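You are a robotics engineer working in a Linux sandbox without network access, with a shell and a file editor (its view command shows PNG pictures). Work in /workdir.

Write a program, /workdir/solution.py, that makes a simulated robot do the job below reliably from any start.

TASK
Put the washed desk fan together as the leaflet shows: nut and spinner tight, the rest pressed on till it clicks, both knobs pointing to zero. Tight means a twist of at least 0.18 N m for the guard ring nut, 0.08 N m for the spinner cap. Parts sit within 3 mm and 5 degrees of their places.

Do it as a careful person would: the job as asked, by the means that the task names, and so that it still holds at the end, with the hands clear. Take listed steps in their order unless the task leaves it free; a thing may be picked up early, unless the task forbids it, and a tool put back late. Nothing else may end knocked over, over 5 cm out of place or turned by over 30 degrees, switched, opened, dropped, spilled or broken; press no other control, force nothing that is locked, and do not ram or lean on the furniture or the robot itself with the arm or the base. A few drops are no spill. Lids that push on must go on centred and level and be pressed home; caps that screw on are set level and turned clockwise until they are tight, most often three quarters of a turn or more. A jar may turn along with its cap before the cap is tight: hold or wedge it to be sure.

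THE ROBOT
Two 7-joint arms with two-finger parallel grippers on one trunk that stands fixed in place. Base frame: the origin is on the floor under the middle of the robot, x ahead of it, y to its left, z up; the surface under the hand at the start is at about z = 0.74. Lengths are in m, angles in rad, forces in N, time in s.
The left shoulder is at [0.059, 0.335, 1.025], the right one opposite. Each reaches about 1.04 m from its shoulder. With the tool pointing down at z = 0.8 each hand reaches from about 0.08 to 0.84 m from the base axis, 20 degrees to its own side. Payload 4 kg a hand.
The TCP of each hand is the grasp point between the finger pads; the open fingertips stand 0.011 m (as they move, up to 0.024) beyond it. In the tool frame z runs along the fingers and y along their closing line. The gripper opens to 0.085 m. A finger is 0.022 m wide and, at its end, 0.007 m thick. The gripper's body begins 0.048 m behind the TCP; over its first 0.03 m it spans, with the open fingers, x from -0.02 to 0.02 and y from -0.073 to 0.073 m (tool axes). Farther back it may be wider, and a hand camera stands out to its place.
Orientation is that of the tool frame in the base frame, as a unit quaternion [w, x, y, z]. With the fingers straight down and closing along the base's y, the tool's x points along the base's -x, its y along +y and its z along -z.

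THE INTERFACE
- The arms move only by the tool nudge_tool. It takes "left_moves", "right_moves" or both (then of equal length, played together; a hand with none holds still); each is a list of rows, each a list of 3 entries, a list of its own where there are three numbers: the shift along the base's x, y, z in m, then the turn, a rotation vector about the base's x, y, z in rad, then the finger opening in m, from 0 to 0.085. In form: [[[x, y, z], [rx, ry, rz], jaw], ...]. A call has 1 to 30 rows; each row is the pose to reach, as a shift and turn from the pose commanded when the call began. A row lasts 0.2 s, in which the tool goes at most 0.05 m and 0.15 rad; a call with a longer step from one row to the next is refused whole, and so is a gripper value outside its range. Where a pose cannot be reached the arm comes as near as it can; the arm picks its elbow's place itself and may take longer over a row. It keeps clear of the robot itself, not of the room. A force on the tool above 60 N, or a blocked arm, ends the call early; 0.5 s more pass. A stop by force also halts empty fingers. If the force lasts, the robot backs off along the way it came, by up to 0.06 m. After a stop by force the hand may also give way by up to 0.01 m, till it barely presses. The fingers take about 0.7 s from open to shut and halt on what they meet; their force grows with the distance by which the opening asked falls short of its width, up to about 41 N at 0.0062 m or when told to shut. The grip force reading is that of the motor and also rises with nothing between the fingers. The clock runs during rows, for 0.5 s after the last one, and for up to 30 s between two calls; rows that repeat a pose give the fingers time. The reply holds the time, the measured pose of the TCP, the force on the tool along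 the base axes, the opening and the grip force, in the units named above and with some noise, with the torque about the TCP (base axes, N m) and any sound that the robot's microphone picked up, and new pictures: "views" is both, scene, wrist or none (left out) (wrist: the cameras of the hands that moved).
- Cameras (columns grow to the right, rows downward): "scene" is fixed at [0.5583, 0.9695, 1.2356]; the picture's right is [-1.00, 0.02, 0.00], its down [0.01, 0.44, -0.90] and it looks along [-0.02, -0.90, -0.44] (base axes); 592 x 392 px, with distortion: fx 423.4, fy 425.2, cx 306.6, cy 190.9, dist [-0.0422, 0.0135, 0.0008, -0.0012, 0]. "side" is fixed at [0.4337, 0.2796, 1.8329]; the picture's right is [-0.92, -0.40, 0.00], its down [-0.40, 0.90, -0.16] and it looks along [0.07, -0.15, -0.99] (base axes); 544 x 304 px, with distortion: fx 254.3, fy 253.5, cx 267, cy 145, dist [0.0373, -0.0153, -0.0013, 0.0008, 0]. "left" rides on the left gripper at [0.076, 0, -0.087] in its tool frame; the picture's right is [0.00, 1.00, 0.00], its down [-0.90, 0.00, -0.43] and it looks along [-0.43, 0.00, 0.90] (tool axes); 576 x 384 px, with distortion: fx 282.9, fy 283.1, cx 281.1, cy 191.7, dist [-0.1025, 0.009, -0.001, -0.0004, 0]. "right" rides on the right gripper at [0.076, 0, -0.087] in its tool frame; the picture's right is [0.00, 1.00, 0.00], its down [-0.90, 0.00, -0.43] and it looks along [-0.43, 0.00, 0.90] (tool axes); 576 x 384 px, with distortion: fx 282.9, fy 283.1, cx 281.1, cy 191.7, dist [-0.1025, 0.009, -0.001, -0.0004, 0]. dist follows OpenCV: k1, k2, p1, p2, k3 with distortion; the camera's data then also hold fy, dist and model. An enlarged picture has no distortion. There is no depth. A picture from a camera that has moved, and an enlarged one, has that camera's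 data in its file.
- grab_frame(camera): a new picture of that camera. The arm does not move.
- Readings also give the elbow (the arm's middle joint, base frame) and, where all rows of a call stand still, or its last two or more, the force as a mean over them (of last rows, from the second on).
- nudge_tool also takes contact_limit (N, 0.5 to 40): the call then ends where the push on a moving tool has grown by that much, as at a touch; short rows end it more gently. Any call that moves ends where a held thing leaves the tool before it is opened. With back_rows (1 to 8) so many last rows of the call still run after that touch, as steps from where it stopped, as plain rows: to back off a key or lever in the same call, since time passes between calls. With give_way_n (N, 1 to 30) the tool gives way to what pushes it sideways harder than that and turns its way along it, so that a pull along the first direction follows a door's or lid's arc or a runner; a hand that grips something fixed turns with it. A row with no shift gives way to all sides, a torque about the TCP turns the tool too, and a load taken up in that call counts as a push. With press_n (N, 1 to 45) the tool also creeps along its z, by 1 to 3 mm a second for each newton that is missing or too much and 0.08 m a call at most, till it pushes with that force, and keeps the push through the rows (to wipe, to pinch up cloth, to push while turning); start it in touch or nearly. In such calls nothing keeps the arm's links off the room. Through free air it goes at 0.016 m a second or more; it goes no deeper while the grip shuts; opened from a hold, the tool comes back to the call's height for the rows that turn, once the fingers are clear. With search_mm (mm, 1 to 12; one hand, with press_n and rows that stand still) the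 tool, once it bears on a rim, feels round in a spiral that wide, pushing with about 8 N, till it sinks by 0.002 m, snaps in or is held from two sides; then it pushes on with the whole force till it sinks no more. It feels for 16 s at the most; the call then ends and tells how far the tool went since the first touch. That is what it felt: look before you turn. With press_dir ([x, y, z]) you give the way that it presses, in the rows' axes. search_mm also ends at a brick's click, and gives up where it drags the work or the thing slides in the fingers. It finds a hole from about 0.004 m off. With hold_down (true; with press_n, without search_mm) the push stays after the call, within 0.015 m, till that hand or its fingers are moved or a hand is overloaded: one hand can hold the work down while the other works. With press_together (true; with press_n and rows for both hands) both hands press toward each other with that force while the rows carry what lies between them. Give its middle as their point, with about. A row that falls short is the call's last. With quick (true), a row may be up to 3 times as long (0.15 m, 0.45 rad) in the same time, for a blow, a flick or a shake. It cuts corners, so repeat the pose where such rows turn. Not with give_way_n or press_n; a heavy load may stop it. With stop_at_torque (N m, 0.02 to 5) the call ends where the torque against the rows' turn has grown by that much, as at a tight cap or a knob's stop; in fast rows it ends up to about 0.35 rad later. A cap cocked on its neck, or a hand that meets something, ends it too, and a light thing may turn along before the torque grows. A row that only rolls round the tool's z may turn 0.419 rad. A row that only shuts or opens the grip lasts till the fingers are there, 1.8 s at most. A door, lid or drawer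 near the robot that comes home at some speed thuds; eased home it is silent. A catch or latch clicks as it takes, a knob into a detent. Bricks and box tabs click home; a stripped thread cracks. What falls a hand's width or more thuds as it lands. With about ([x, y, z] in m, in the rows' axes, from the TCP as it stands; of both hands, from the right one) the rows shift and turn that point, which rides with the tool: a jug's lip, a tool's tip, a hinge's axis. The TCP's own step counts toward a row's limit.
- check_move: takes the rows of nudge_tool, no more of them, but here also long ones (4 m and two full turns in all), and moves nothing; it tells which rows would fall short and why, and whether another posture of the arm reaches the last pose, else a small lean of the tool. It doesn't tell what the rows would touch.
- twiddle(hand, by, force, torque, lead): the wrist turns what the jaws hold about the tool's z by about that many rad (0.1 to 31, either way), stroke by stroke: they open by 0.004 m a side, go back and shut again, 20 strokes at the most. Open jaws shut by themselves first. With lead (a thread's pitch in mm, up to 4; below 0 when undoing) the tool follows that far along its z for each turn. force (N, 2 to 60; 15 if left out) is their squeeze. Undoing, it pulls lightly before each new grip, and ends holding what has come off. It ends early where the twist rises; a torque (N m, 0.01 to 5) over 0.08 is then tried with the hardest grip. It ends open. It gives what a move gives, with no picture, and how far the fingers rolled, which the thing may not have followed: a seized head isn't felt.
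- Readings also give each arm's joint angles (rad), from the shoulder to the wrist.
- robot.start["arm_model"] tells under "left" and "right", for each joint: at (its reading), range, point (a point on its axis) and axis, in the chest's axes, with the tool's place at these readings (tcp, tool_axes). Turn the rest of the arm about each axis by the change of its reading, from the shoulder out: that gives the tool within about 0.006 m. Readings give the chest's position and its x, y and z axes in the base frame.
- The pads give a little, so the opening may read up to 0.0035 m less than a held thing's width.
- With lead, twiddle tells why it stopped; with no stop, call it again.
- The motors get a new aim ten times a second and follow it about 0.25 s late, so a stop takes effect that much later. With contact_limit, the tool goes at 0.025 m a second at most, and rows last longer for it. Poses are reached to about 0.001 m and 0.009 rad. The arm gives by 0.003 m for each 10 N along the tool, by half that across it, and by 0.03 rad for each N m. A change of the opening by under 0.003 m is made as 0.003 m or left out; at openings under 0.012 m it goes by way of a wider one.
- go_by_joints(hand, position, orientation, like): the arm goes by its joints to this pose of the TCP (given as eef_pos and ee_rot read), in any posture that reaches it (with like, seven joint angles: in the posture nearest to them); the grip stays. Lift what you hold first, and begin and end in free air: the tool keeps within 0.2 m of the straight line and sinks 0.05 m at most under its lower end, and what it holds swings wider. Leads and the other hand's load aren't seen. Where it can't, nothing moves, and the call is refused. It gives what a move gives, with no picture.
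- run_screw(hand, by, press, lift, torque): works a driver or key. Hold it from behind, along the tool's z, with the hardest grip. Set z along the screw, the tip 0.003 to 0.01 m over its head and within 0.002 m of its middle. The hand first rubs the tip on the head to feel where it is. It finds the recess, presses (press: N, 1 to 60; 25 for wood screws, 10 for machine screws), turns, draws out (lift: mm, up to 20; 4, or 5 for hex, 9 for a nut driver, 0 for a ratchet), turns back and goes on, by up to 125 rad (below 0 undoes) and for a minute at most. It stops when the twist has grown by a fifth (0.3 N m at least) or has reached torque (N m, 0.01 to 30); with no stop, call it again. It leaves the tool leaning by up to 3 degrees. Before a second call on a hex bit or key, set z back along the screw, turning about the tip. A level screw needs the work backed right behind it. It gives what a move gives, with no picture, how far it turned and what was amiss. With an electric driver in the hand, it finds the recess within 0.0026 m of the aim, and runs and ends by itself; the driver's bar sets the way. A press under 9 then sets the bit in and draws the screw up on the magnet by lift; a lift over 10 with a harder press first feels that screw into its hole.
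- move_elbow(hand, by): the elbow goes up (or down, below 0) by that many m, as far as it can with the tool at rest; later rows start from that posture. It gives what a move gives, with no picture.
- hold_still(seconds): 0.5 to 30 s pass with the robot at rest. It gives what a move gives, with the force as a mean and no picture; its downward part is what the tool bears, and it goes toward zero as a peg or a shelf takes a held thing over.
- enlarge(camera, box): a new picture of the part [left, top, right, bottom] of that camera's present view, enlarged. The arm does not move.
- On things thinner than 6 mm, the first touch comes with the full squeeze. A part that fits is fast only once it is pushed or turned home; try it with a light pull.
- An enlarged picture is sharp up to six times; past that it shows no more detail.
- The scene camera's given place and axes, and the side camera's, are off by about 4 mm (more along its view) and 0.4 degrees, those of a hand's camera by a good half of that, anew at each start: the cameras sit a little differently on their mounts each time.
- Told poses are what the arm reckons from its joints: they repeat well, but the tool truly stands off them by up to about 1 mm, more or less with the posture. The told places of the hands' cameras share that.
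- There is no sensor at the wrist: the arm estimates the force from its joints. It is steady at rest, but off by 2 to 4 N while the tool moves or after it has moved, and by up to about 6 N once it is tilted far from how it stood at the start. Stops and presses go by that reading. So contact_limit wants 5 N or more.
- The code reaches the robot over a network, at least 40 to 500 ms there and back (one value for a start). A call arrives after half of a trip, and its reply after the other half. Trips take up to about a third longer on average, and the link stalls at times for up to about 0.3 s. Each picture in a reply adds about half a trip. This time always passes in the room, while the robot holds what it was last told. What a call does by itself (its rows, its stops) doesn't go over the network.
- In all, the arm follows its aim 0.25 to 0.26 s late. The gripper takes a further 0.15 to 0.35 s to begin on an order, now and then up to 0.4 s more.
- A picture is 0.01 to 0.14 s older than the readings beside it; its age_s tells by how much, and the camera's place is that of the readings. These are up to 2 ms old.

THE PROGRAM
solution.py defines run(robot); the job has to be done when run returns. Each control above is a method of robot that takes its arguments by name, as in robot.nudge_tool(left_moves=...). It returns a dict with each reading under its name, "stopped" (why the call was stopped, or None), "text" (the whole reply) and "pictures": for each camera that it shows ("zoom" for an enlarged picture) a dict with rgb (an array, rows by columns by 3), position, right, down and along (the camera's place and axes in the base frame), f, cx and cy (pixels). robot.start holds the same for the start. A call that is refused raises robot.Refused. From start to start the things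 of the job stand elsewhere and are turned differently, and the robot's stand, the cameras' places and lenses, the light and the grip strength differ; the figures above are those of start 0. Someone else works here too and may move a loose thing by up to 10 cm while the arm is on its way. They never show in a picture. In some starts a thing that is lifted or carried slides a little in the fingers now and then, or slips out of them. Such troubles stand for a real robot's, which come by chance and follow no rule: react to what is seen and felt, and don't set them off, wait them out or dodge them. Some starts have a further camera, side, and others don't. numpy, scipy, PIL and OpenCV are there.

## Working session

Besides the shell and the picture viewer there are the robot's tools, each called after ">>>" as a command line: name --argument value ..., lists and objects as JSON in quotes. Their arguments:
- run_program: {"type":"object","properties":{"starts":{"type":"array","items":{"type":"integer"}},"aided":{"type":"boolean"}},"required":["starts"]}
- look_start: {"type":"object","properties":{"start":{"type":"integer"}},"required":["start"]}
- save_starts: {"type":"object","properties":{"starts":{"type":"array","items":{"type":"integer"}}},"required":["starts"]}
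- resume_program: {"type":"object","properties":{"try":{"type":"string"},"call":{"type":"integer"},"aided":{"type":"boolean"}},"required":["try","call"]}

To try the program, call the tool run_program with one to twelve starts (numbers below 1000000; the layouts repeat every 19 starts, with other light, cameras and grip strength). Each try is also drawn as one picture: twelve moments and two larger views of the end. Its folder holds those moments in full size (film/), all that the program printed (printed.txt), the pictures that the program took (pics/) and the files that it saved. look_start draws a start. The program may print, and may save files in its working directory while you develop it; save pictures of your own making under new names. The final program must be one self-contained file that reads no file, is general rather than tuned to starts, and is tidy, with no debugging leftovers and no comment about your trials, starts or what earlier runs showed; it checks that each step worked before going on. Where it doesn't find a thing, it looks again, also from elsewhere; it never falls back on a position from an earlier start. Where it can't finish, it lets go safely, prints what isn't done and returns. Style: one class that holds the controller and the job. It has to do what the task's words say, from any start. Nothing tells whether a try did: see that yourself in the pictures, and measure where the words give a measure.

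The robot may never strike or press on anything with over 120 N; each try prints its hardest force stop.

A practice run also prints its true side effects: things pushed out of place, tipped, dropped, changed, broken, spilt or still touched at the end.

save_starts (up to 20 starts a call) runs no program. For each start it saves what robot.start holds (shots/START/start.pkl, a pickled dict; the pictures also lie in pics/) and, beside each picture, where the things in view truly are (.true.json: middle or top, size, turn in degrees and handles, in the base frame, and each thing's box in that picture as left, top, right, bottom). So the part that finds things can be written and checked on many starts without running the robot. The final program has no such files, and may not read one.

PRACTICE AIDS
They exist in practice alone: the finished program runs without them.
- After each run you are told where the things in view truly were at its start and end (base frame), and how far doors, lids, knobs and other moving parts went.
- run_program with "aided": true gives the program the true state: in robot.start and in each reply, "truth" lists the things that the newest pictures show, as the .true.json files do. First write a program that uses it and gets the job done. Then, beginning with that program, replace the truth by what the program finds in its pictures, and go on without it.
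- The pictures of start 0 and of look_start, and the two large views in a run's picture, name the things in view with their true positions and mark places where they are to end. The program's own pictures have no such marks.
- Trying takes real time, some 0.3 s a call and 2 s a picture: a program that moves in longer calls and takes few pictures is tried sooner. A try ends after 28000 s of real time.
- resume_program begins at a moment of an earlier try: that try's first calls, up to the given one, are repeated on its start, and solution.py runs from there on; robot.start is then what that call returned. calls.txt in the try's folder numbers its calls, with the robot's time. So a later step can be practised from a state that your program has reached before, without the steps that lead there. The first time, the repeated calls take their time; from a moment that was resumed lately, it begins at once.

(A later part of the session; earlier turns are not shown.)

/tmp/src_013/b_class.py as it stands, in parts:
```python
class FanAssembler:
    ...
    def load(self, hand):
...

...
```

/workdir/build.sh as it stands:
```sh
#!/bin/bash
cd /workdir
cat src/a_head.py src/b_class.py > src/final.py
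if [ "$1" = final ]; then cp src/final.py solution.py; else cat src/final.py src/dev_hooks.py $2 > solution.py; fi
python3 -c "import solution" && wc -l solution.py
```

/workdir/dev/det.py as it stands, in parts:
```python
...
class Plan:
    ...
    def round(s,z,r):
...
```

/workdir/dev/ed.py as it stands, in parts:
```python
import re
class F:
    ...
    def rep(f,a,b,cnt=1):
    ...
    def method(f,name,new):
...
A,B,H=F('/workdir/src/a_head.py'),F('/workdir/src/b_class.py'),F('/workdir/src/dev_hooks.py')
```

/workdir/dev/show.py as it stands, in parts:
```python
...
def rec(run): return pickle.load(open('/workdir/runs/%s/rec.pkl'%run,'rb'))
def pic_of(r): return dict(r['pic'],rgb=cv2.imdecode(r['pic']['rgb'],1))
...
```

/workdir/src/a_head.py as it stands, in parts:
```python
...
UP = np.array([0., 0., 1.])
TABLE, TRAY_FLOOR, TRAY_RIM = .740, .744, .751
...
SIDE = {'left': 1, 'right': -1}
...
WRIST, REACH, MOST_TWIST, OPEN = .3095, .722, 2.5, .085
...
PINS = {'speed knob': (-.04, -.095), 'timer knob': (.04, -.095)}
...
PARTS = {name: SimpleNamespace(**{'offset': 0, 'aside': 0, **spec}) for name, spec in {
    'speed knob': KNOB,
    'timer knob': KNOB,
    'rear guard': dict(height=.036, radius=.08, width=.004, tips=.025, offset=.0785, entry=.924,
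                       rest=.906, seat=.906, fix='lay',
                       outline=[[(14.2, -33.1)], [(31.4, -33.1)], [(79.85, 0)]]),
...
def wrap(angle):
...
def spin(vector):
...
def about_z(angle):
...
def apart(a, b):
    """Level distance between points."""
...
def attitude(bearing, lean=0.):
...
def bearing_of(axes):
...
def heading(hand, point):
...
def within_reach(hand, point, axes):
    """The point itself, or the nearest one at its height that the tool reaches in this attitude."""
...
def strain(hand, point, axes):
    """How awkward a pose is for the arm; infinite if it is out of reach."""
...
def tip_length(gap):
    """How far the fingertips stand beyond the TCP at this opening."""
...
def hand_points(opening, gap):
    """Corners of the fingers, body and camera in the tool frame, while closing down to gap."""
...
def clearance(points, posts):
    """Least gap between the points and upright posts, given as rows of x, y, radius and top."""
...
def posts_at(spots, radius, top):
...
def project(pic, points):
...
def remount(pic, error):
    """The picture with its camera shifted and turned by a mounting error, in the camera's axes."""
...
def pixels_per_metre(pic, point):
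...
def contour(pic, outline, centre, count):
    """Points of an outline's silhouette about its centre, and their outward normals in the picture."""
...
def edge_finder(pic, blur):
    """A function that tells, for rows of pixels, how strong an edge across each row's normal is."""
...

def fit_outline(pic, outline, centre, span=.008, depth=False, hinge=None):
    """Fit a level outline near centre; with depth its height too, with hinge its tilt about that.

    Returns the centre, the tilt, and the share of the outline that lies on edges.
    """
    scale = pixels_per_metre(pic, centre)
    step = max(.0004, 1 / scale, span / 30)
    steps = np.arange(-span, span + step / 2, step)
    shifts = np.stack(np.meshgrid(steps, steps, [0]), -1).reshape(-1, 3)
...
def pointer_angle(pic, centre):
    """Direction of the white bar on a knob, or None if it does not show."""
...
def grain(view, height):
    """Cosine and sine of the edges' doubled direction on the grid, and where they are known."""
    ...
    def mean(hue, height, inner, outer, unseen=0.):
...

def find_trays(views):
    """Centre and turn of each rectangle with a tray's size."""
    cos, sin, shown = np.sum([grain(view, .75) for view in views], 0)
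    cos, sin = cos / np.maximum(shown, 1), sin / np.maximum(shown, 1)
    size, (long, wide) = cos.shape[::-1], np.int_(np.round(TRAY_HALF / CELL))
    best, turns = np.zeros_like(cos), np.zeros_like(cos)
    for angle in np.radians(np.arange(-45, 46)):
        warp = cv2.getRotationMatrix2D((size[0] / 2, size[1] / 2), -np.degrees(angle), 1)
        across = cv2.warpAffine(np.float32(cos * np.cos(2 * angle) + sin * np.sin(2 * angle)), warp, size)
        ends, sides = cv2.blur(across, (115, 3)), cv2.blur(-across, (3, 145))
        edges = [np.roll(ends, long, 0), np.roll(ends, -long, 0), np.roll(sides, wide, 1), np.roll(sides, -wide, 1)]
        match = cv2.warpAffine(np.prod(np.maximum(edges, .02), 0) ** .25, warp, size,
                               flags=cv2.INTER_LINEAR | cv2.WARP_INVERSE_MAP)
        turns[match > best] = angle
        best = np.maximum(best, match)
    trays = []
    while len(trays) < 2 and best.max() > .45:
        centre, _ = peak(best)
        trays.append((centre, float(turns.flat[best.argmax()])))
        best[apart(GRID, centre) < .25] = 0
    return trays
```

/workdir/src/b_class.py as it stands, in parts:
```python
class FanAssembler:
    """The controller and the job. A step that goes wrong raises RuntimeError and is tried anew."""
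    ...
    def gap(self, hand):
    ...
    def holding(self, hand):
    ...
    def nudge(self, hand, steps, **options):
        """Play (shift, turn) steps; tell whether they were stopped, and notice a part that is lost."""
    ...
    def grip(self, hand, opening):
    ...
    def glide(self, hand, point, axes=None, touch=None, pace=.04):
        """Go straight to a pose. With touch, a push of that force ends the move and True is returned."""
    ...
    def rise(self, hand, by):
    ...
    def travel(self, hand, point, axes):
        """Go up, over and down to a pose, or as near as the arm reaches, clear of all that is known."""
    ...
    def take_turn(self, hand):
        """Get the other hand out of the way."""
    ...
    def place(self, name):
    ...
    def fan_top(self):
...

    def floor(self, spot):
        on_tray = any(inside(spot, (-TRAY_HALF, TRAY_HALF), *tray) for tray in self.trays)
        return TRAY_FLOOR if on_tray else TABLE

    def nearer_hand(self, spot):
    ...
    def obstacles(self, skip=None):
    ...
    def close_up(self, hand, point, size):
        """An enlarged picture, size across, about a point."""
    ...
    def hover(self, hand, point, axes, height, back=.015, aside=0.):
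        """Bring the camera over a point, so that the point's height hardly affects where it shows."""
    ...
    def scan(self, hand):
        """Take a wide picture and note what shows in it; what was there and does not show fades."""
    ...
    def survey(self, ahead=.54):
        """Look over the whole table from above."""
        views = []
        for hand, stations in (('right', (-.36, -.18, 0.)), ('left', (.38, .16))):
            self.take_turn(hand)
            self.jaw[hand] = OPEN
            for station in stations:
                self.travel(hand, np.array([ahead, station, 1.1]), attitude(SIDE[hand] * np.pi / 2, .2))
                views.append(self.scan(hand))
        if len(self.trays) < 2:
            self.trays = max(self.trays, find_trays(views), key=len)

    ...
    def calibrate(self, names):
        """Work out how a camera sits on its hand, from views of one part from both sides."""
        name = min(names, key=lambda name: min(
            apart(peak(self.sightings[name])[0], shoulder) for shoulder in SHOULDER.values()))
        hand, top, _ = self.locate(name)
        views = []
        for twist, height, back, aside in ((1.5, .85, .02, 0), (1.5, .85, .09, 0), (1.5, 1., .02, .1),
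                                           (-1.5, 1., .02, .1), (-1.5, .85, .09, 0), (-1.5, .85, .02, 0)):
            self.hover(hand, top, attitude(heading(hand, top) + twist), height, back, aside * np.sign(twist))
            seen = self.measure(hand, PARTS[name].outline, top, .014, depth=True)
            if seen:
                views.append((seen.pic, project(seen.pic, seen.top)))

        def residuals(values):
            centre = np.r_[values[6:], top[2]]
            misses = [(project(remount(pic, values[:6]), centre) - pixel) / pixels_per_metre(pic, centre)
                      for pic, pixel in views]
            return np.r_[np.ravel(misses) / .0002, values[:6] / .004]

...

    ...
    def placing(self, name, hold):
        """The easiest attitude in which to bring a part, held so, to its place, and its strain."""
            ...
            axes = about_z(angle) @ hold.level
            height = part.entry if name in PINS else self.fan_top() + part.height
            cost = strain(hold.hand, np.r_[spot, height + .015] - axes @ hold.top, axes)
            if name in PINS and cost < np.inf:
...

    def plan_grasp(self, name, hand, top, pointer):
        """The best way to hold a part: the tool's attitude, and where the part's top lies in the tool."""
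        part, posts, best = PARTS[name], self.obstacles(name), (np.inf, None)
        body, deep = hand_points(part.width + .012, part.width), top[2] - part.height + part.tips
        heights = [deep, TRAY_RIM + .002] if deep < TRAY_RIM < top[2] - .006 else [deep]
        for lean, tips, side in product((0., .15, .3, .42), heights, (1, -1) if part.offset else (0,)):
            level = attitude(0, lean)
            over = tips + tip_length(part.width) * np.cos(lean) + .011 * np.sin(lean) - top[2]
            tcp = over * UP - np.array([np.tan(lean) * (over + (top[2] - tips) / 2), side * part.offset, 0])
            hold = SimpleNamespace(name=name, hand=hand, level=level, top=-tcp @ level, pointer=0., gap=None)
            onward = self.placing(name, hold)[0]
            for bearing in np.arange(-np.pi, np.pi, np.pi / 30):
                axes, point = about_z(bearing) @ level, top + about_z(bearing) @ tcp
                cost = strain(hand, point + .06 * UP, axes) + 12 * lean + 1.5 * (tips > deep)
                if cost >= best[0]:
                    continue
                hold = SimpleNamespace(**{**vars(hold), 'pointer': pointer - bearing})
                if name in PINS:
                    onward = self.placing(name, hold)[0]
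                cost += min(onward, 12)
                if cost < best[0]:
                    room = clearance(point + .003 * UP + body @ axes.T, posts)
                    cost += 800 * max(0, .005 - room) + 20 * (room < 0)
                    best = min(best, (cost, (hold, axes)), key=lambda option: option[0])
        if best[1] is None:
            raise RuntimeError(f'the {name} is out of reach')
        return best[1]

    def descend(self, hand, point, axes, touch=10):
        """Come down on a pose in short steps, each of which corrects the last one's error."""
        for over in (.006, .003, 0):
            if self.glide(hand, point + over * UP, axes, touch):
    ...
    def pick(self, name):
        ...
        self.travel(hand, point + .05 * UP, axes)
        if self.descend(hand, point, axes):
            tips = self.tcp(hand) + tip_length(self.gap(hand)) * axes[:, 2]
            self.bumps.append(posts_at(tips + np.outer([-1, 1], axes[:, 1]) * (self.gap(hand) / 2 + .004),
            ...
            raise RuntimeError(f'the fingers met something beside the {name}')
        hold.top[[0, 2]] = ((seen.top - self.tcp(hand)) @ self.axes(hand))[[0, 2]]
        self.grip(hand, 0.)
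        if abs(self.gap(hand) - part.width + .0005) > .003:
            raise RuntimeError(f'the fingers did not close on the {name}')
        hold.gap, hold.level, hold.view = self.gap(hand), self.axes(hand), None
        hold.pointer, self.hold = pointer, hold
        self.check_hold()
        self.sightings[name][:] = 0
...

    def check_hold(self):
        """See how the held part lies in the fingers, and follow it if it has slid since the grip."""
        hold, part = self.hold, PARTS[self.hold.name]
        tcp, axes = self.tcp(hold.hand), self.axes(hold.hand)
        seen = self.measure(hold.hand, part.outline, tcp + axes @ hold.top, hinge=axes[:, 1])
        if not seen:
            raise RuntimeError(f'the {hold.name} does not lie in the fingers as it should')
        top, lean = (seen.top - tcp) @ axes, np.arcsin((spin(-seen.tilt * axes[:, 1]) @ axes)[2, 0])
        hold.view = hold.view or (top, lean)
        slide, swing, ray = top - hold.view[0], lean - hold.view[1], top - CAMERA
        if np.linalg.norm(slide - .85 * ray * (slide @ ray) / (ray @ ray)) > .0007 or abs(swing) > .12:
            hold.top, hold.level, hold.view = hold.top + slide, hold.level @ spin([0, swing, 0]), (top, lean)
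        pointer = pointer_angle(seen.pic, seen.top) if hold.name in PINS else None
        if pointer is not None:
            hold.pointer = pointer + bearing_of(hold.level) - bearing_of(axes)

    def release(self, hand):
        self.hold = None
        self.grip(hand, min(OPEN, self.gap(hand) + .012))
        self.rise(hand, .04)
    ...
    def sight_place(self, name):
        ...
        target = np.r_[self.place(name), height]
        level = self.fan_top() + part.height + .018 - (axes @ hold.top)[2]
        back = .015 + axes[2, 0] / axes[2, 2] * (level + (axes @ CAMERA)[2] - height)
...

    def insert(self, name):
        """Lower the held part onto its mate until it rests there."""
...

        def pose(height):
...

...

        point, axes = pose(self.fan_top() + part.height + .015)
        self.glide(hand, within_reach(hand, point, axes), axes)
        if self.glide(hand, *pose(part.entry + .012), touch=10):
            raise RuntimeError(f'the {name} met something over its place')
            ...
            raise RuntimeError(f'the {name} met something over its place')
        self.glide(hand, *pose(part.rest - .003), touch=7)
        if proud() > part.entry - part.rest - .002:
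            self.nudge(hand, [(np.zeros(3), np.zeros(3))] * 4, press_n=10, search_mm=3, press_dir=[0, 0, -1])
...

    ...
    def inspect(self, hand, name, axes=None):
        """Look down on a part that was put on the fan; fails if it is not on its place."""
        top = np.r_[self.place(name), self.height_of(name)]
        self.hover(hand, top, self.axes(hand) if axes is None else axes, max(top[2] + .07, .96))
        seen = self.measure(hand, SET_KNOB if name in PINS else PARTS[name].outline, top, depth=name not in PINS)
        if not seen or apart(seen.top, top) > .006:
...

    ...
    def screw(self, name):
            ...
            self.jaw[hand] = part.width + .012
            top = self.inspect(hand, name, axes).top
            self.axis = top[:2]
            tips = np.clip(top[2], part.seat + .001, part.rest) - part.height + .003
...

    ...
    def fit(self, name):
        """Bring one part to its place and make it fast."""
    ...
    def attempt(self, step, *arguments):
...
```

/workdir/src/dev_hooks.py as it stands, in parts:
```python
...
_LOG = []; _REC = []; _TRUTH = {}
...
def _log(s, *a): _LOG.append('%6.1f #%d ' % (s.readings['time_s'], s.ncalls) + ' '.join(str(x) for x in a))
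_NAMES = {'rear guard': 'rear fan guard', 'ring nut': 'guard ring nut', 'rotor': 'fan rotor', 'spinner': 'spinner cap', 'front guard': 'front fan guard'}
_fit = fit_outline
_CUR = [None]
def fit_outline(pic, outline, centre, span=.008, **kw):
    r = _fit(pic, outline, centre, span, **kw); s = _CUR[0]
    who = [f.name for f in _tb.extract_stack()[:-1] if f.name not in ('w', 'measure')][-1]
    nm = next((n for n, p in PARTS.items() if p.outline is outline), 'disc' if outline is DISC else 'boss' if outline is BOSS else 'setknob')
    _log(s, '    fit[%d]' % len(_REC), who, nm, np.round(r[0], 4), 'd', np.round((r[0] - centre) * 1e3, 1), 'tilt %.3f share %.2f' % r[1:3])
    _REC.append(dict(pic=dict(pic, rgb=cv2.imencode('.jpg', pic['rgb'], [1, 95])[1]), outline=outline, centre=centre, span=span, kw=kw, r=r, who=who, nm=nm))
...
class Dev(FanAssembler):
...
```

```bash
cd /workdir && cp -r src /tmp/src_v17 && cat > /tmp/e.py <<'E'
import sys; sys.path.insert(0,'dev')
from ed import *
A.method('fit_outline','''
def fit_outline(pic, outline, centre, span):
    """Fit a level outline near centre; returns its centre and the share of it that lies on edges."""
    scale = pixels_per_metre(pic, centre)
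    step = max(.0004, 1 / scale, span / 30)
    steps = np.arange(-span, span + step / 2, step)
    shifts = np.stack(np.meshgrid(steps, steps, [0]), -1).reshape(-1, 3)
    points, normals = contour(pic, outline, centre, 72)
    edges = edge_finder(pic, max(1, .6 * step * scale))(
        project(pic, (centre + points)[:, None] + shifts), normals)
    centre = guess = centre + shifts[np.argmax((edges / (edges + .2)).mean(0))]
    strength = edge_finder(pic, 1.5)

    def misses(middle):
        return ((project(pic, middle + points) - found) * normals).sum(1) / scale

    def residuals(middle):
        return np.r_[1000 * trust * misses(middle), (middle - guess) * [1, 1, 3]]

    for band in (.0012, .0007, .0004, .0003):
        points, normals = contour(pic, outline, centre, 120)
        found, trust = nearest_edges(strength, project(pic, centre + points), normals, max(band * scale, 1.5))
        centre = least_squares(residuals, centre, loss='cauchy', f_scale=band * 400, x_scale=.001).x
    shown = ((found > 0) & (found < pic['rgb'].shape[1::-1])).all(1)
    hits = shown & (trust > 0) & (abs(misses(centre)) < max(.0003, .8 / scale))
    return centre, hits.mean() / max(shown.mean(), .7)
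''')
A.rep('''def fit_outline(''','''def nearest_edges(strength, pixels, normals, width):
    """The edge that each pixel has within width along its normal, and how far that can be trusted."""
    offsets, rows = np.linspace(-1.5, 1.5, 61) * width, np.arange(len(pixels))
    edges = strength(pixels[:, None] + offsets[:, None] * normals[:, None], normals)
    best = np.clip(np.argmax(edges * np.exp(-.5 * (offsets / width) ** 2), 1), 1, 59)
    for _ in range(6):
        here = edges[rows, best]
        best = np.clip(best + (edges[rows, best + 1] > here) - (edges[rows, best - 1] > here), 1, 59)
    height = edges[rows, best]
    trust = np.sqrt(height / (height + .15)) * (height > .05) * (abs(offsets[best]) < 1.4 * width)
    return pixels + offsets[best, None] * normals, trust


def fit_outline(''')
E
python3 /tmp/e.py; cat src/a_head.py src/b_class.py > src/final.py
cat > /tmp/t1.py <<'E'
import sys,glob,os; sys.path[:0]=['src','dev']
from show import *
import collections
S=collections.defaultdict(list)
for run in sorted(glob.glob('runs/017*')):
    if not os.path.exists(run+'/rec.pkl'): continue
    R=rec(os.path.basename(run)); ref={}
    for i,r in enumerate(R):
        if r['nm']!='rear guard' and r['r'][2]>.7: continue
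        pic=pic_of(r); c,sh=fit_outline(pic,r['outline'],r['centre'],r['span'])
        S[r['nm'],r['who']].append((round(float(sh),2),run[14:],i))
for k in S: print(k,sorted(S[k])[:5])
E
python3 /tmp/t1.py
```

```text
('rear guard', 'locate') [(0.97, '11', 2), (0.97, '11', 32), (0.97, '12', 2), (0.97, '2', 35), (0.97, '7', 35)]
('rear guard', 'pick') [(0.92, '11', 33), (0.95, '7', 36), (0.96, '12', 33), (0.97, '16', 32), (0.98, '10', 33)]
('rear guard', 'check_hold') [(0.51, '13', 38), (0.51, '15', 39), (0.61, '12', 36), (0.63, '2', 39), (0.64, '10', 36)]
('rear guard', 'inspect') [(0.58, '15', 40), (0.61, '12', 37), (0.66, '11', 37), (0.66, '16', 46), (0.66, '4', 36)]
('front guard', 'locate') [(0.84, '15', 69), (0.94, '10', 65)]
('rear guard', 'calibrate') [(0.48, '12', 3), (0.54, '12', 4), (0.63, '12', 8), (0.89, '12', 7), (0.9, '11', 6)]
('speed knob', 'pick') [(1.0, '11', 19)]
('front guard', 'pick') [(0.94, '15', 70), (0.97, '2', 66), (0.97, '2', 70), (0.98, '11', 63), (0.98, '13', 65)]
('front guard', 'sight_place') [(0.95, '11', 72)]
('spinner', 'sight_place') [(0.98, '15', 72)]
('rotor', 'locate') [(0.99, '2', 9)]
```

```bash
cd /workdir && sed -i 's/top,tilt,share=(res or r\[.r.\])\[:3\]; /top=(res or r["r"])[0]; /; /hinge/d; s/r\[.r.\]\[2\]/r["r"][-1]/' dev/show.py && C=3 S=.6 python3 dev/show.py 017_start13 38 017_start15 39 40 017_start12 3 4 8
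```

```text
(no output)
```

View /tmp/m.png

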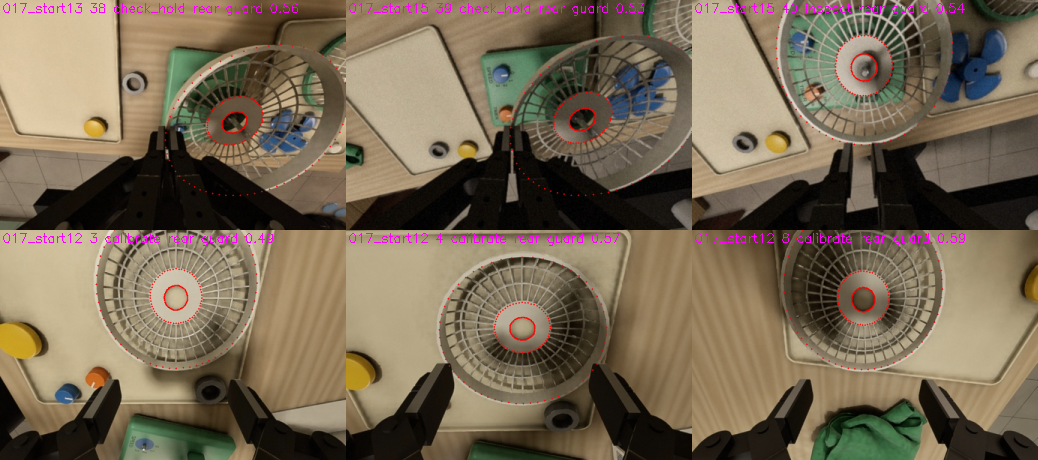

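```bash
cd /workdir && cat > /tmp/t1.py <<'E'
import sys,glob,os; sys.path[:0]=['src','dev']
from show import *
for run,i in (('017_start12',3),('017_start12',4),('017_start12',8),('017_start12',7),('017_start15',40),('017_start13',38)):
    r=rec(run)[i]; pic=pic_of(r); c,sh=fit_outline(pic,r['outline'],r['centre'],r['span']); sc=pixels_per_metre(pic,c)
    P,N=contour(pic,r['outline'],c,120); f,t=nearest_edges(edge_finder(pic,1.5),project(pic,c+P),N,3)
    m=(((project(pic,c+P)-f)*N).sum(1)/sc*1e3).reshape(3,120); t=t.reshape(3,120)
    print(run,i,pic['rgb'].shape,'px/mm %.1f'%(sc/1e3),np.round((c-r['centre'])*1e3,1),[(round(float(np.mean(t[k]>0)),2),round(float(np.median(m[k][t[k]>0])),2),round(float(np.std(m[k][t[k]>0])),2)) for k in range(3)])
E
python3 /tmp/t1.py
```

```text
017_start12 3 (384, 576, 3) px/mm 1.6 [ 3.9 -0.6 -1.2] [(1.0, -0.51, 0.25), (1.0, -0.92, 0.24), (0.64, 0.09, 0.95)]
017_start12 4 (384, 576, 3) px/mm 1.7 [ 3.6 -4.  -1.3] [(1.0, -0.44, 0.32), (0.98, -0.96, 0.53), (0.96, 0.0, 0.91)]
017_start12 8 (384, 576, 3) px/mm 1.6 [ 1.1  3.  -1.5] [(1.0, -0.28, 0.17), (0.99, -0.93, 0.32), (0.71, 0.09, 0.76)]
017_start12 7 (384, 576, 3) px/mm 1.8 [1.5 2.3 4.9] [(1.0, 0.0, 0.16), (1.0, 0.0, 0.19), (0.87, 0.0, 0.63)]
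017_start15 40 (384, 576, 3) px/mm 1.8 [0.4 0.7 1.1] [(0.88, -0.67, 0.89), (1.0, -0.17, 0.36), (0.72, 0.08, 0.53)]
017_start13 38 (384, 576, 3) px/mm 1.8 [-0.2  0.5 -0.2] [(0.94, 0.17, 0.55), (0.93, 0.04, 0.88), (0.77, 0.0, 0.89)]
```

```bash
cd /workdir && cat > /tmp/e.py <<'E'
import sys; sys.path.insert(0,'dev')
from ed import *
B.method('measure','''
    def measure(self, hand, outline, point, span=.008):
        """Fit an outline near a point in a new picture; None if it is not there.

        Its top is told for the point's height, and its centre for the height that its size shows.
        """
        size = 2 * (max(radius for profile in outline for radius, _ in profile) / 1000 + span) + .006
        pic = self.close_up(hand, point, size)
        centre, share = fit_outline(pic, outline, point, span)
        if share < (.45 if len(outline) > 2 else .55):
            return None
        ray = centre - pic['position']
        return SimpleNamespace(top=centre + ray * (point - centre)[2] / ray[2], centre=centre, pic=pic)
''')
B.rep('''            seen = self.measure(hand, PARTS[name].outline, top, .014, depth=True)''','''            seen = self.measure(hand, PARTS[name].outline, top, .014)''')
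B.rep('''        views = []
        for hand, stations in''','''        grains = []
        for hand, stations in''')
B.rep('views.append(self.scan(hand))','grains.append(grain(self.scan(hand), TRAY_RIM))')
B.rep('find_trays(views)','find_trays(grains)')
A.rep('def find_trays(views):','def find_trays(grains):')
A.rep('np.sum([grain(view, .75) for view in views], 0)','np.sum(grains, 0)')
B.method('plan_grasp','''
    def plan_grasp(self, name, hand, top, pointer):
        """The best way to hold a part: where the part's top lies in the tool, and the tool's attitude."""
        part, posts, best = PARTS[name], self.obstacles(name), (np.inf, None)
        body, tips = hand_points(part.width + .012, part.width), top[2] - part.height + part.tips
        rims, posts = posts[posts[:, 3] == TRAY_RIM], posts[posts[:, 3] != TRAY_RIM]
        for lean, side in product((0., .15, .3, .42), (1, -1) if part.offset else (0,)):
            level = attitude(0, lean)
            over = tips + tip_length(part.width) * np.cos(lean) + .011 * np.sin(lean) - top[2]
            tcp = over * UP - np.array([np.tan(lean) * (over + (top[2] - tips) / 2), side * part.offset, 0])
            hold = SimpleNamespace(name=name, hand=hand, level=level, top=-tcp @ level, pointer=0., gap=None)
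            onward = self.placing(name, hold)[0]
            for bearing in np.arange(-np.pi, np.pi, np.pi / 30):
                axes, point = about_z(bearing) @ level, top + about_z(bearing) @ tcp
                cost = strain(hand, point + .06 * UP, axes) + 12 * lean
                if cost >= best[0]:
                    continue
                hold = SimpleNamespace(**{**vars(hold), 'pointer': pointer - bearing})
                if name in PINS:
                    onward = self.placing(name, hold)[0]
                cost += min(onward, 12)
                if cost < best[0]:
                    points = point + body @ axes.T
                    room = clearance(points + .003 * UP, posts)
                    to_rim = apart(points[points[:, 2] < TRAY_RIM, None], rims).min(initial=1)
                    cost += 800 * max(0, .005 - room) + 20 * (room < 0) + 600 * max(0, .009 - to_rim)
                    best = min(best, (cost, (hold, axes)), key=lambda option: option[0])
        if best[1] is None:
            raise RuntimeError(f'the {name} is out of reach')
        return best[1]
''')
B.rep('''        if self.descend(hand, point, axes):
            tips =''','''        if self.descend(hand, point, axes) and self.tcp(hand)[2] > point[2] + .005:
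            tips =''')
B.rep('''        hold.top[[0, 2]] = ((seen.top - self.tcp(hand)) @ self.axes(hand))[[0, 2]]
        self.grip(hand, 0.)
        if abs(self.gap(hand) - part.width + .0005) > .003:
            raise RuntimeError(f'the fingers did not close on the {name}')
        hold.gap, hold.level, hold.view = self.gap(hand), self.axes(hand), None
''','''        self.grip(hand, 0.)
        if not max(part.width - .0045, .001) < self.gap(hand) < part.width + .0025:
            raise RuntimeError(f'the fingers did not close on the {name}')
        hold.top[[0, 2]] = ((seen.top - self.tcp(hand)) @ self.axes(hand))[[0, 2]]
        hold.gap, hold.level, hold.view = self.gap(hand), self.axes(hand), None
''')
B.method('check_hold','''
    def check_hold(self):
        """See how the held part lies in the fingers, and follow it if it has slid down since the grip."""
        hold, part = self.hold, PARTS[self.hold.name]
        tcp, axes = self.tcp(hold.hand), self.axes(hold.hand)
        top = tcp + axes @ hold.top
        seen = self.measure(hold.hand, part.outline, top)
        if not seen:
            raise RuntimeError(f'the {hold.name} does not lie in the fingers as it should')
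        eye = seen.pic['position']
        height = (seen.top - eye)[2] * (apart(top, eye) / apart(seen.top, eye) - 1)
        if hold.view is None:
            hold.view = height
        elif height < hold.view - .002:
            hold.top = hold.top + (height - hold.view) * axes[2]
        pointer = pointer_angle(seen.pic, seen.top) if hold.name in PINS else None
        if pointer is not None:
            hold.pointer = pointer + bearing_of(hold.level) - bearing_of(axes)
''')
E
python3 /tmp/e.py; grep -h "pointer err\|TRUE hold" runs/017_start{2,3,7,10,11,13}/log.txt 2>/dev/null| cut -c1-120 | grep -B2 "pointer err" | head -50
```

```text
 202.5 #109   TRUE hold [ 0.1  0.2 11.6] tilt 0 yaw -80.0 mine -80.1
 218.9 #116   TRUE hold [-0.4 -0.7 12.2] tilt 0 yaw -110.0 mine -113.1
 246.8 #132   pointer err 2.9
 273.9 #146   pointer err 2.8
 297.2 #160   TRUE hold [ 0.4 -0.1 10.8] tilt 0 yaw -11.0 mine -10.6
 314.7 #167   TRUE hold [ 0.8  0.3 11.3] tilt 0 yaw -112.0 mine -111.3
 335.2 #181   pointer err -0.2
 359.0 #193   pointer err -0.1
--
 235.3 #117   TRUE hold [-0.5 -0.2 11.1] tilt 0 yaw -151.0 mine -149.2
 256.2 #125   TRUE hold [-1.6 -0.7 11.3] tilt 0 yaw 37.0 mine 37.6
 282.7 #141   pointer err -0.3
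 312.8 #156   pointer err 0.8
 336.6 #170   TRUE hold [ 0.7  0.2 10.9] tilt 0 yaw 152.0 mine 151.6
 355.3 #177   TRUE hold [ 0.1 -0.8 10.5] tilt 0 yaw 40.0 mine 39.5
 382.7 #194   pointer err 0.7
 412.8 #209   pointer err 0.6
--
 187.6 #95   TRUE hold [ 1.3  0.3 10.5] tilt 0 yaw -67.0 mine -67.0
 209.4 #103   TRUE hold [ 1.8  0.4 11.5] tilt 0 yaw 91.0 mine 91.0
 236.0 #120   pointer err 0.6
 262.3 #133   pointer err 0.6
 285.2 #147   TRUE hold [ 0.3  0.2 11.2] tilt 0 yaw 73.0 mine 73.1
 301.6 #154   TRUE hold [-0.1 -0.1 10.9] tilt 0 yaw 91.0 mine 91.1
 327.0 #170   pointer err 0.3
 352.9 #183   pointer err 0.1
--
 153.6 #90   TRUE hold [ 1.1 -0.2 16.1] tilt 0 yaw 101.0 mine 101.2
 172.9 #98   TRUE hold [-0.3  0.3 16.3] tilt 0 yaw -90.0 mine -90.6
 192.8 #113   pointer err 0.3
 216.0 #126   pointer err 0.6
 239.9 #140   TRUE hold [ 1.6 -0.  11.4] tilt 0 yaw 139.0 mine 139.6
 260.2 #148   TRUE hold [ 0.4  0.2 11.5] tilt 0 yaw -91.0 mine -90.9
 280.3 #163   pointer err 1.0
 306.8 #178   pointer err 1.1
--
 212.4 #114   TRUE hold [-0.3 -0.1 10.9] tilt 0 yaw -114.0 mine -114.6
 228.6 #121   TRUE hold [-0.5 -0.6 11.8] tilt 0 yaw -90.0 mine -90.4
 252.7 #136   pointer err 0.5
 275.8 #148   pointer err 1.9
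 300.8 #162   TRUE hold [ 0.6  0.1 10.9] tilt 0 yaw -111.0 mine -112.0
 316.4 #169   TRUE hold [ 0.5 -0.4 11.9] tilt 0 yaw -89.0 mine -87.8
 338.3 #184   pointer err -1.7
```

```bash
cd /workdir && cat > /tmp/e.py <<'E'
import sys; sys.path.insert(0,'dev')
from ed import *
B.rep('''            hold.pointer = pointer + bearing_of(hold.level) - bearing_of(axes)
''','''            hold.pointers.append(pointer + bearing_of(hold.level) - bearing_of(axes))
            hold.pointer += np.median(wrap(np.array(hold.pointers) - hold.pointer))
''')
B.rep('hold.pointer, self.hold = pointer, hold','hold.pointer, hold.pointers, self.hold = pointer, [pointer], hold')
B.rep('''    def floor(self, spot):''','''    def approach(self, name):
        """The height of a part's top at which it comes in over its place."""
        return (PARTS[name].entry if name in PINS else self.fan_top() + PARTS[name].height) + .016

    def floor(self, spot):''')
B.rep('''            height = part.entry if name in PINS else self.fan_top() + part.height
            cost = strain(hold.hand, np.r_[spot, height + .015] - axes @ hold.top, axes)''','''            cost = strain(hold.hand, np.r_[spot, self.approach(name)] - axes @ hold.top, axes)''')
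B.rep('level = self.fan_top() + part.height + .018 - (axes @ hold.top)[2]','level = self.approach(name) + .002 - (axes @ hold.top)[2]')
B.rep('''        point, axes = pose(self.fan_top() + part.height + .015)
        self.glide(hand, within_reach(hand, point, axes), axes)
''','''        self.travel(hand, *pose(self.approach(name)))
''')
B.rep('''        self.glide(hand, *pose(part.rest - .003), touch=7)
''','''        self.glide(hand, *pose(part.rest - .003), touch=7)
''')
B.rep('''PARTS[name].outline, top, depth=name not in PINS)''','''PARTS[name].outline, top)''')
B.rep('max(top[2] + .07, .96))','max(top[2] + .05 + PARTS[name].radius, .96))')
B.rep('top = self.inspect(hand, name, axes).top\n','top = self.inspect(hand, name, axes).centre\n')
H.rep('''def fit_outline(pic, outline, centre, span=.008, **kw):
    r = _fit(pic, outline, centre, span, **kw)''','''def fit_outline(pic, outline, centre, span, **kw):
    r = _fit(pic, outline, centre, span)''')
H.rep("'tilt %.3f share %.2f' % r[1:3]","'share %.2f' % r[1]")
E
python3 /tmp/e.py; ./build.sh; grep -h "proud" runs/017*/log.txt | awk '{print $4}' | tr '\n' ' ' | cut -c1-600; echo; grep -h -B1 "proud" runs/017_start7/log.txt | cut -c1-150; python3 - <<'E'
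import json,glob
f=sorted(glob.glob('/workdir/shots/0/pics/*scene*.true.json'))[0]
d=json.load(open(f)); t=d['things'] if isinstance(d,dict) else d
for x in t[:4]: print(x)
E
```

```text
1170 solution.py
2.1 1.6 -0.6 0.3 0.3 0.4 2.0 1.8 2.2 2.6 -1.1 -0.0 -0.9 0.3 1.9 1.8 1.5 1.9 -0.3 1.6 0.6 -1.8 -0.7 3.9 0.1 2.1 0.9 2.9 0.6 14.7 -0.2 0.3 -0.6 2.0 1.4 1.4 1.6 -1.9 -0.2 0.2 -0.2 2.0 4.1 1.8 1.8 -0.9 -0.2 0.4 0.3 2.2 2.8 2.2 1.6 -1.2 -0.4 0.0 1.3 1.3 -0.7 -0.2 0.1 0.4 1.9 1.6 

 263.3 #129       . left [ 0.5962 -0.0606  0.7998] F [-0.5, 1.6, 1.9] Tz 0.05 gap 0.0275 q7 0.661 {'contact_limit': 7}  STOP stopped in row 3 (left ha
 263.3 #129   proud 1.3 off [ 0.2 -0.3]
--
 362.0 #181       . left [ 0.658  -0.0091  0.7995] F [-0.7, 1.2, 1.3] Tz 0.14 gap 0.0275 q7 0.36 {'contact_limit': 7}  STOP stopped in row 2 (left han
 362.0 #181   proud 1.3 off [-0.1 -0.1]
--
 455.0 #234       . left [ 0.5227 -0.0263  0.9186] F [-0.7, 1.0, 2.7] Tz 0.1 gap 0.0035 q7 -0.216 {'contact_limit': 7}  
 455.0 #234   proud -0.7 off [ 0.5 -0.7]
--
 500.6 #263       . left [0.5682 0.0381 0.9041] F [-0.3, 2.3, 0.2] Tz 0.17 gap 0.0447 q7 -0.232 {'contact_limit': 7}  STOP stopped in row 2 (left hand
 500.6 #263   proud -0.2 off [-0.1  0.1]
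--
 814.9 #342       . right [0.5677 0.0391 0.9345] F [1.1, -1.0, 5.1] Tz 0.05 gap 0.0372 q7 -0.18 {'contact_limit': 7}  
 814.9 #342   proud 0.1 off [-0.  -0.4]
--
 861.7 #372       . right [0.5676 0.0387 0.9505] F [0.3, -1.4, 0.6] Tz 0.09 gap 0.0275 q7 -0.216 {'contact_limit': 7}  STOP stopped in row 2 (right ha
 861.7 #372   proud 0.4 off [ 0.4 -0.3]
--
1029.6 #420       . right [0.5675 0.0397 0.9695] F [-0.7, -1.4, 0.1] Tz 0.07 gap 0.048 q7 0.061 {'contact_limit': 7}  STOP stopped in row 2 (right han
1029.6 #420   proud 1.9 off [-0.4  0.5]
--
1114.6 #472       . left [0.5654 0.0386 0.98  ] F [1.0, 0.0, 0.6] Tz 0.15 gap 0.0473 q7 0.016 {'contact_limit': 7}  STOP stopped in row 2 (left hand):
1114.6 #472   proud 1.6 off [-0.3 -0.3]
{'name': 'desk fan base', 'centre': [0.715, 0.056, 0.835], 'size': [0.155, 0.2, 0.19], 'yaw': 89.0, 'tilt': 0, 'foot_top_z': [0.74, 0.93], 'box': [183, 133, 274, 222]}
{'name': 'rear fan guard', 'centre': [0.686, 0.426, 0.762], 'size': [0.16, 0.16, 0.036], 'yaw': 179.0, 'tilt': 0, 'foot_top_z': [0.744, 0.78], 'box': [167, 265, 268, 341]}
{'name': 'fan rotor', 'centre': [0.544, -0.148, 0.758], 'size': [0.13, 0.13, 0.028], 'yaw': -164.0, 'tilt': 0, 'foot_top_z': [0.744, 0.772], 'box': [278, 159, 322, 180]}
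{'name': 'speed knob', 'centre': [0.524, 0.495, 0.752], 'size': [0.028, 0.028, 0.017], 'yaw': -175.0, 'tilt': 0, 'foot_top_z': [0.744, 0.761], 'box': [311, 328, 330, 349]}
```

```bash
cd /workdir && cat > dev/inject.py <<'E'

# ---- drop injection (practice only) ----
def _nudge(s, hand, steps, **options):
    plan = getattr(s, 'drop', None)
    if plan and s.holding(hand) and s.hold.name == plan[0] and s.hold.view is not None:
        top = s.tcp(hand) + s.axes(hand) @ s.hold.top; goal = s.place(plan[0])
        allsteps = [(np.zeros(3), np.zeros(3))] + list(steps)
        def at(u):
            k = min(int(u), len(steps) - 1); f = u - k
            return tuple(allsteps[k][j] * (1 - f) + allsteps[k + 1][j] * f for j in (0, 1))
        for u in np.arange(0, len(steps) + .01, .05):
            sh, tu = at(u); p = s.tcp(hand) + sh + spin(tu) @ s.axes(hand) @ s.hold.top
            if apart(p, goal) <= plan[1] + .002 and (plan[1] > 0 or p[2] < plan[3]):
                s.drop = None; wide = s.gap(hand) + .008; k = int(u)
                if plan[2]: k = max(0, k - 2); seq = [(x, 0.) for x in steps[:k]] + [(x, wide) for x in (list(steps[k:]) + [steps[-1]] * 5)[:5]]
                else: seq = [(x, 0.) for x in steps[:k]] + [((sh, tu), 0.)] + [((sh, tu), wide)] * 4
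                s.call('nudge_tool', **{hand + '_moves': [[list(map(float, x[0])), list(map(float, x[1])), float(j)] for x, j in seq[:30]]})
                _log(s, 'DROPPED', plan, 'at', p)
                name, s.hold = s.hold.name, s.hold
                s.hold.gap = 1.
                return FanAssembler.nudge(s, hand, [(.02 * UP, np.zeros(3))])
    return FanAssembler.nudge(s, hand, steps, **options)
Dev.nudge = _nudge
def _plan(s, rng, name):
    d = [0., 0., rng.uniform(0, .02), rng.uniform(0, .07), rng.uniform(0, .07), rng.uniform(.05, .2), rng.uniform(.05, .2)][rng.integers(7)]
    return (name, d, bool(rng.integers(2)) and d > .05, rng.uniform(PARTS[name].entry + .013, s.approach(name) + .001))
def _rng(robot): return np.random.default_rng(int(abs(robot.start['pictures']['scene']['position'][0]) * 1e4) + int(robot.start['pictures']['scene']['rgb'].sum() % 1000))
E
cat > /tmp/x.py <<'E'
def run(robot):
    s = _CUR[0] = Dev(robot); rng = _rng(robot); DATA = []; got = []
    def pack(pic): return dict(pic, rgb=cv2.imencode('.jpg', pic['rgb'], [1, 96])[1])
    call0 = s.call
    def call(control, **a):
        r = call0(control, **a)
        if control == 'grab_frame' and a['camera'] in SIDE: got.append(pack(remount(r['pictures'][a['camera']], s.mount_error[a['camera']])))
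        return r
    s.call = call
    def wides():
        got.clear(); s.survey(); return list(got)
    def drop(name):
        before = wides(); plan = s.drop = _plan(s, rng, name)
        try: s.fit(name); return
        except RuntimeError as e: print(name, e)
        s.drop = None
        for h in SIDE:
            if s.tcp(h)[2] < 1.02: s.hold = None; s.rise(h, .06); s.grip(h, OPEN)
        after = wides(); t = _TRUTH[_NAMES.get(name, name)]; c = np.array(t['centre']); near = []
        s.bumps.append(posts_at(c, PARTS[name].radius, t['foot_top_z'][1]))
        if c[2] > .73:
            hand = s.nearer_hand(c); s.take_turn(hand); aim = c + rng.normal(0, .003, 3)
            for back, aside in ((0, 0), (-.08, .07), (-.08, -.07), (.07, 0)):
                s.hover(hand, aim, attitude(heading(hand, aim), .45 if back < 0 else .2), aim[2] + .08 + PARTS[name].radius, back, aside)
                got.clear(); s.call('grab_frame', camera=hand)
                near.append((got[0], pack(s.close_up(hand, aim, 2 * PARTS[name].radius + .04))))
        t = _TRUTH[_NAMES.get(name, name)]
        print('DROP', name, 'd %.3f' % plan[1], int(plan[2]), 'local', np.round((np.array(t['centre'][:2]) - s.axis) @ about_z(s.yaw)[:2, :2], 3), 'z', t['centre'][2], 'tilt', t['tilt'])
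        DATA.append(dict(name=name, plan=plan, before=before, after=after, near=near, truth=dict(_TRUTH), t=t, axis=s.axis, yaw=s.yaw, trays=s.trays, placed=list(s.placed)))
        _pk.dump(DATA, open('drops.pkl', 'wb'))
    try:
        s.attempt(s.survey); s.attempt(s.find_fan)
        s.attempt(s.calibrate, ('ring nut', 'rear guard')); s.attempt(s.calibrate, ('rotor', 'front guard'))
        s.attempt(s.find_fan); s.attempt(s.shift_base)
        big = ['rear guard', 'rotor', 'front guard', None, None][rng.integers(5)]
        for name in PARTS:
            if name == big: drop(name); break
            if name in ('rear guard', 'rotor', 'front guard'):
                try: s.fit(name)
                except RuntimeError as e:
                    print(name, e)
                    if name not in s.placed: break
            else: drop(name)
    except BaseException: _LOG.append(_tb.format_exc()); print(_tb.format_exc()[-300:])
    finally: open('log.txt', 'w').write('\n'.join(_LOG) + '\n'); _pk.dump(_REC, open('rec.pkl', 'wb'))
E
cat dev/inject.py /tmp/x.py > /tmp/xx.py; cp /tmp/x.py dev/x_dropdata.py; ./build.sh x /tmp/xx.py
```

```text
1242 solution.py
```

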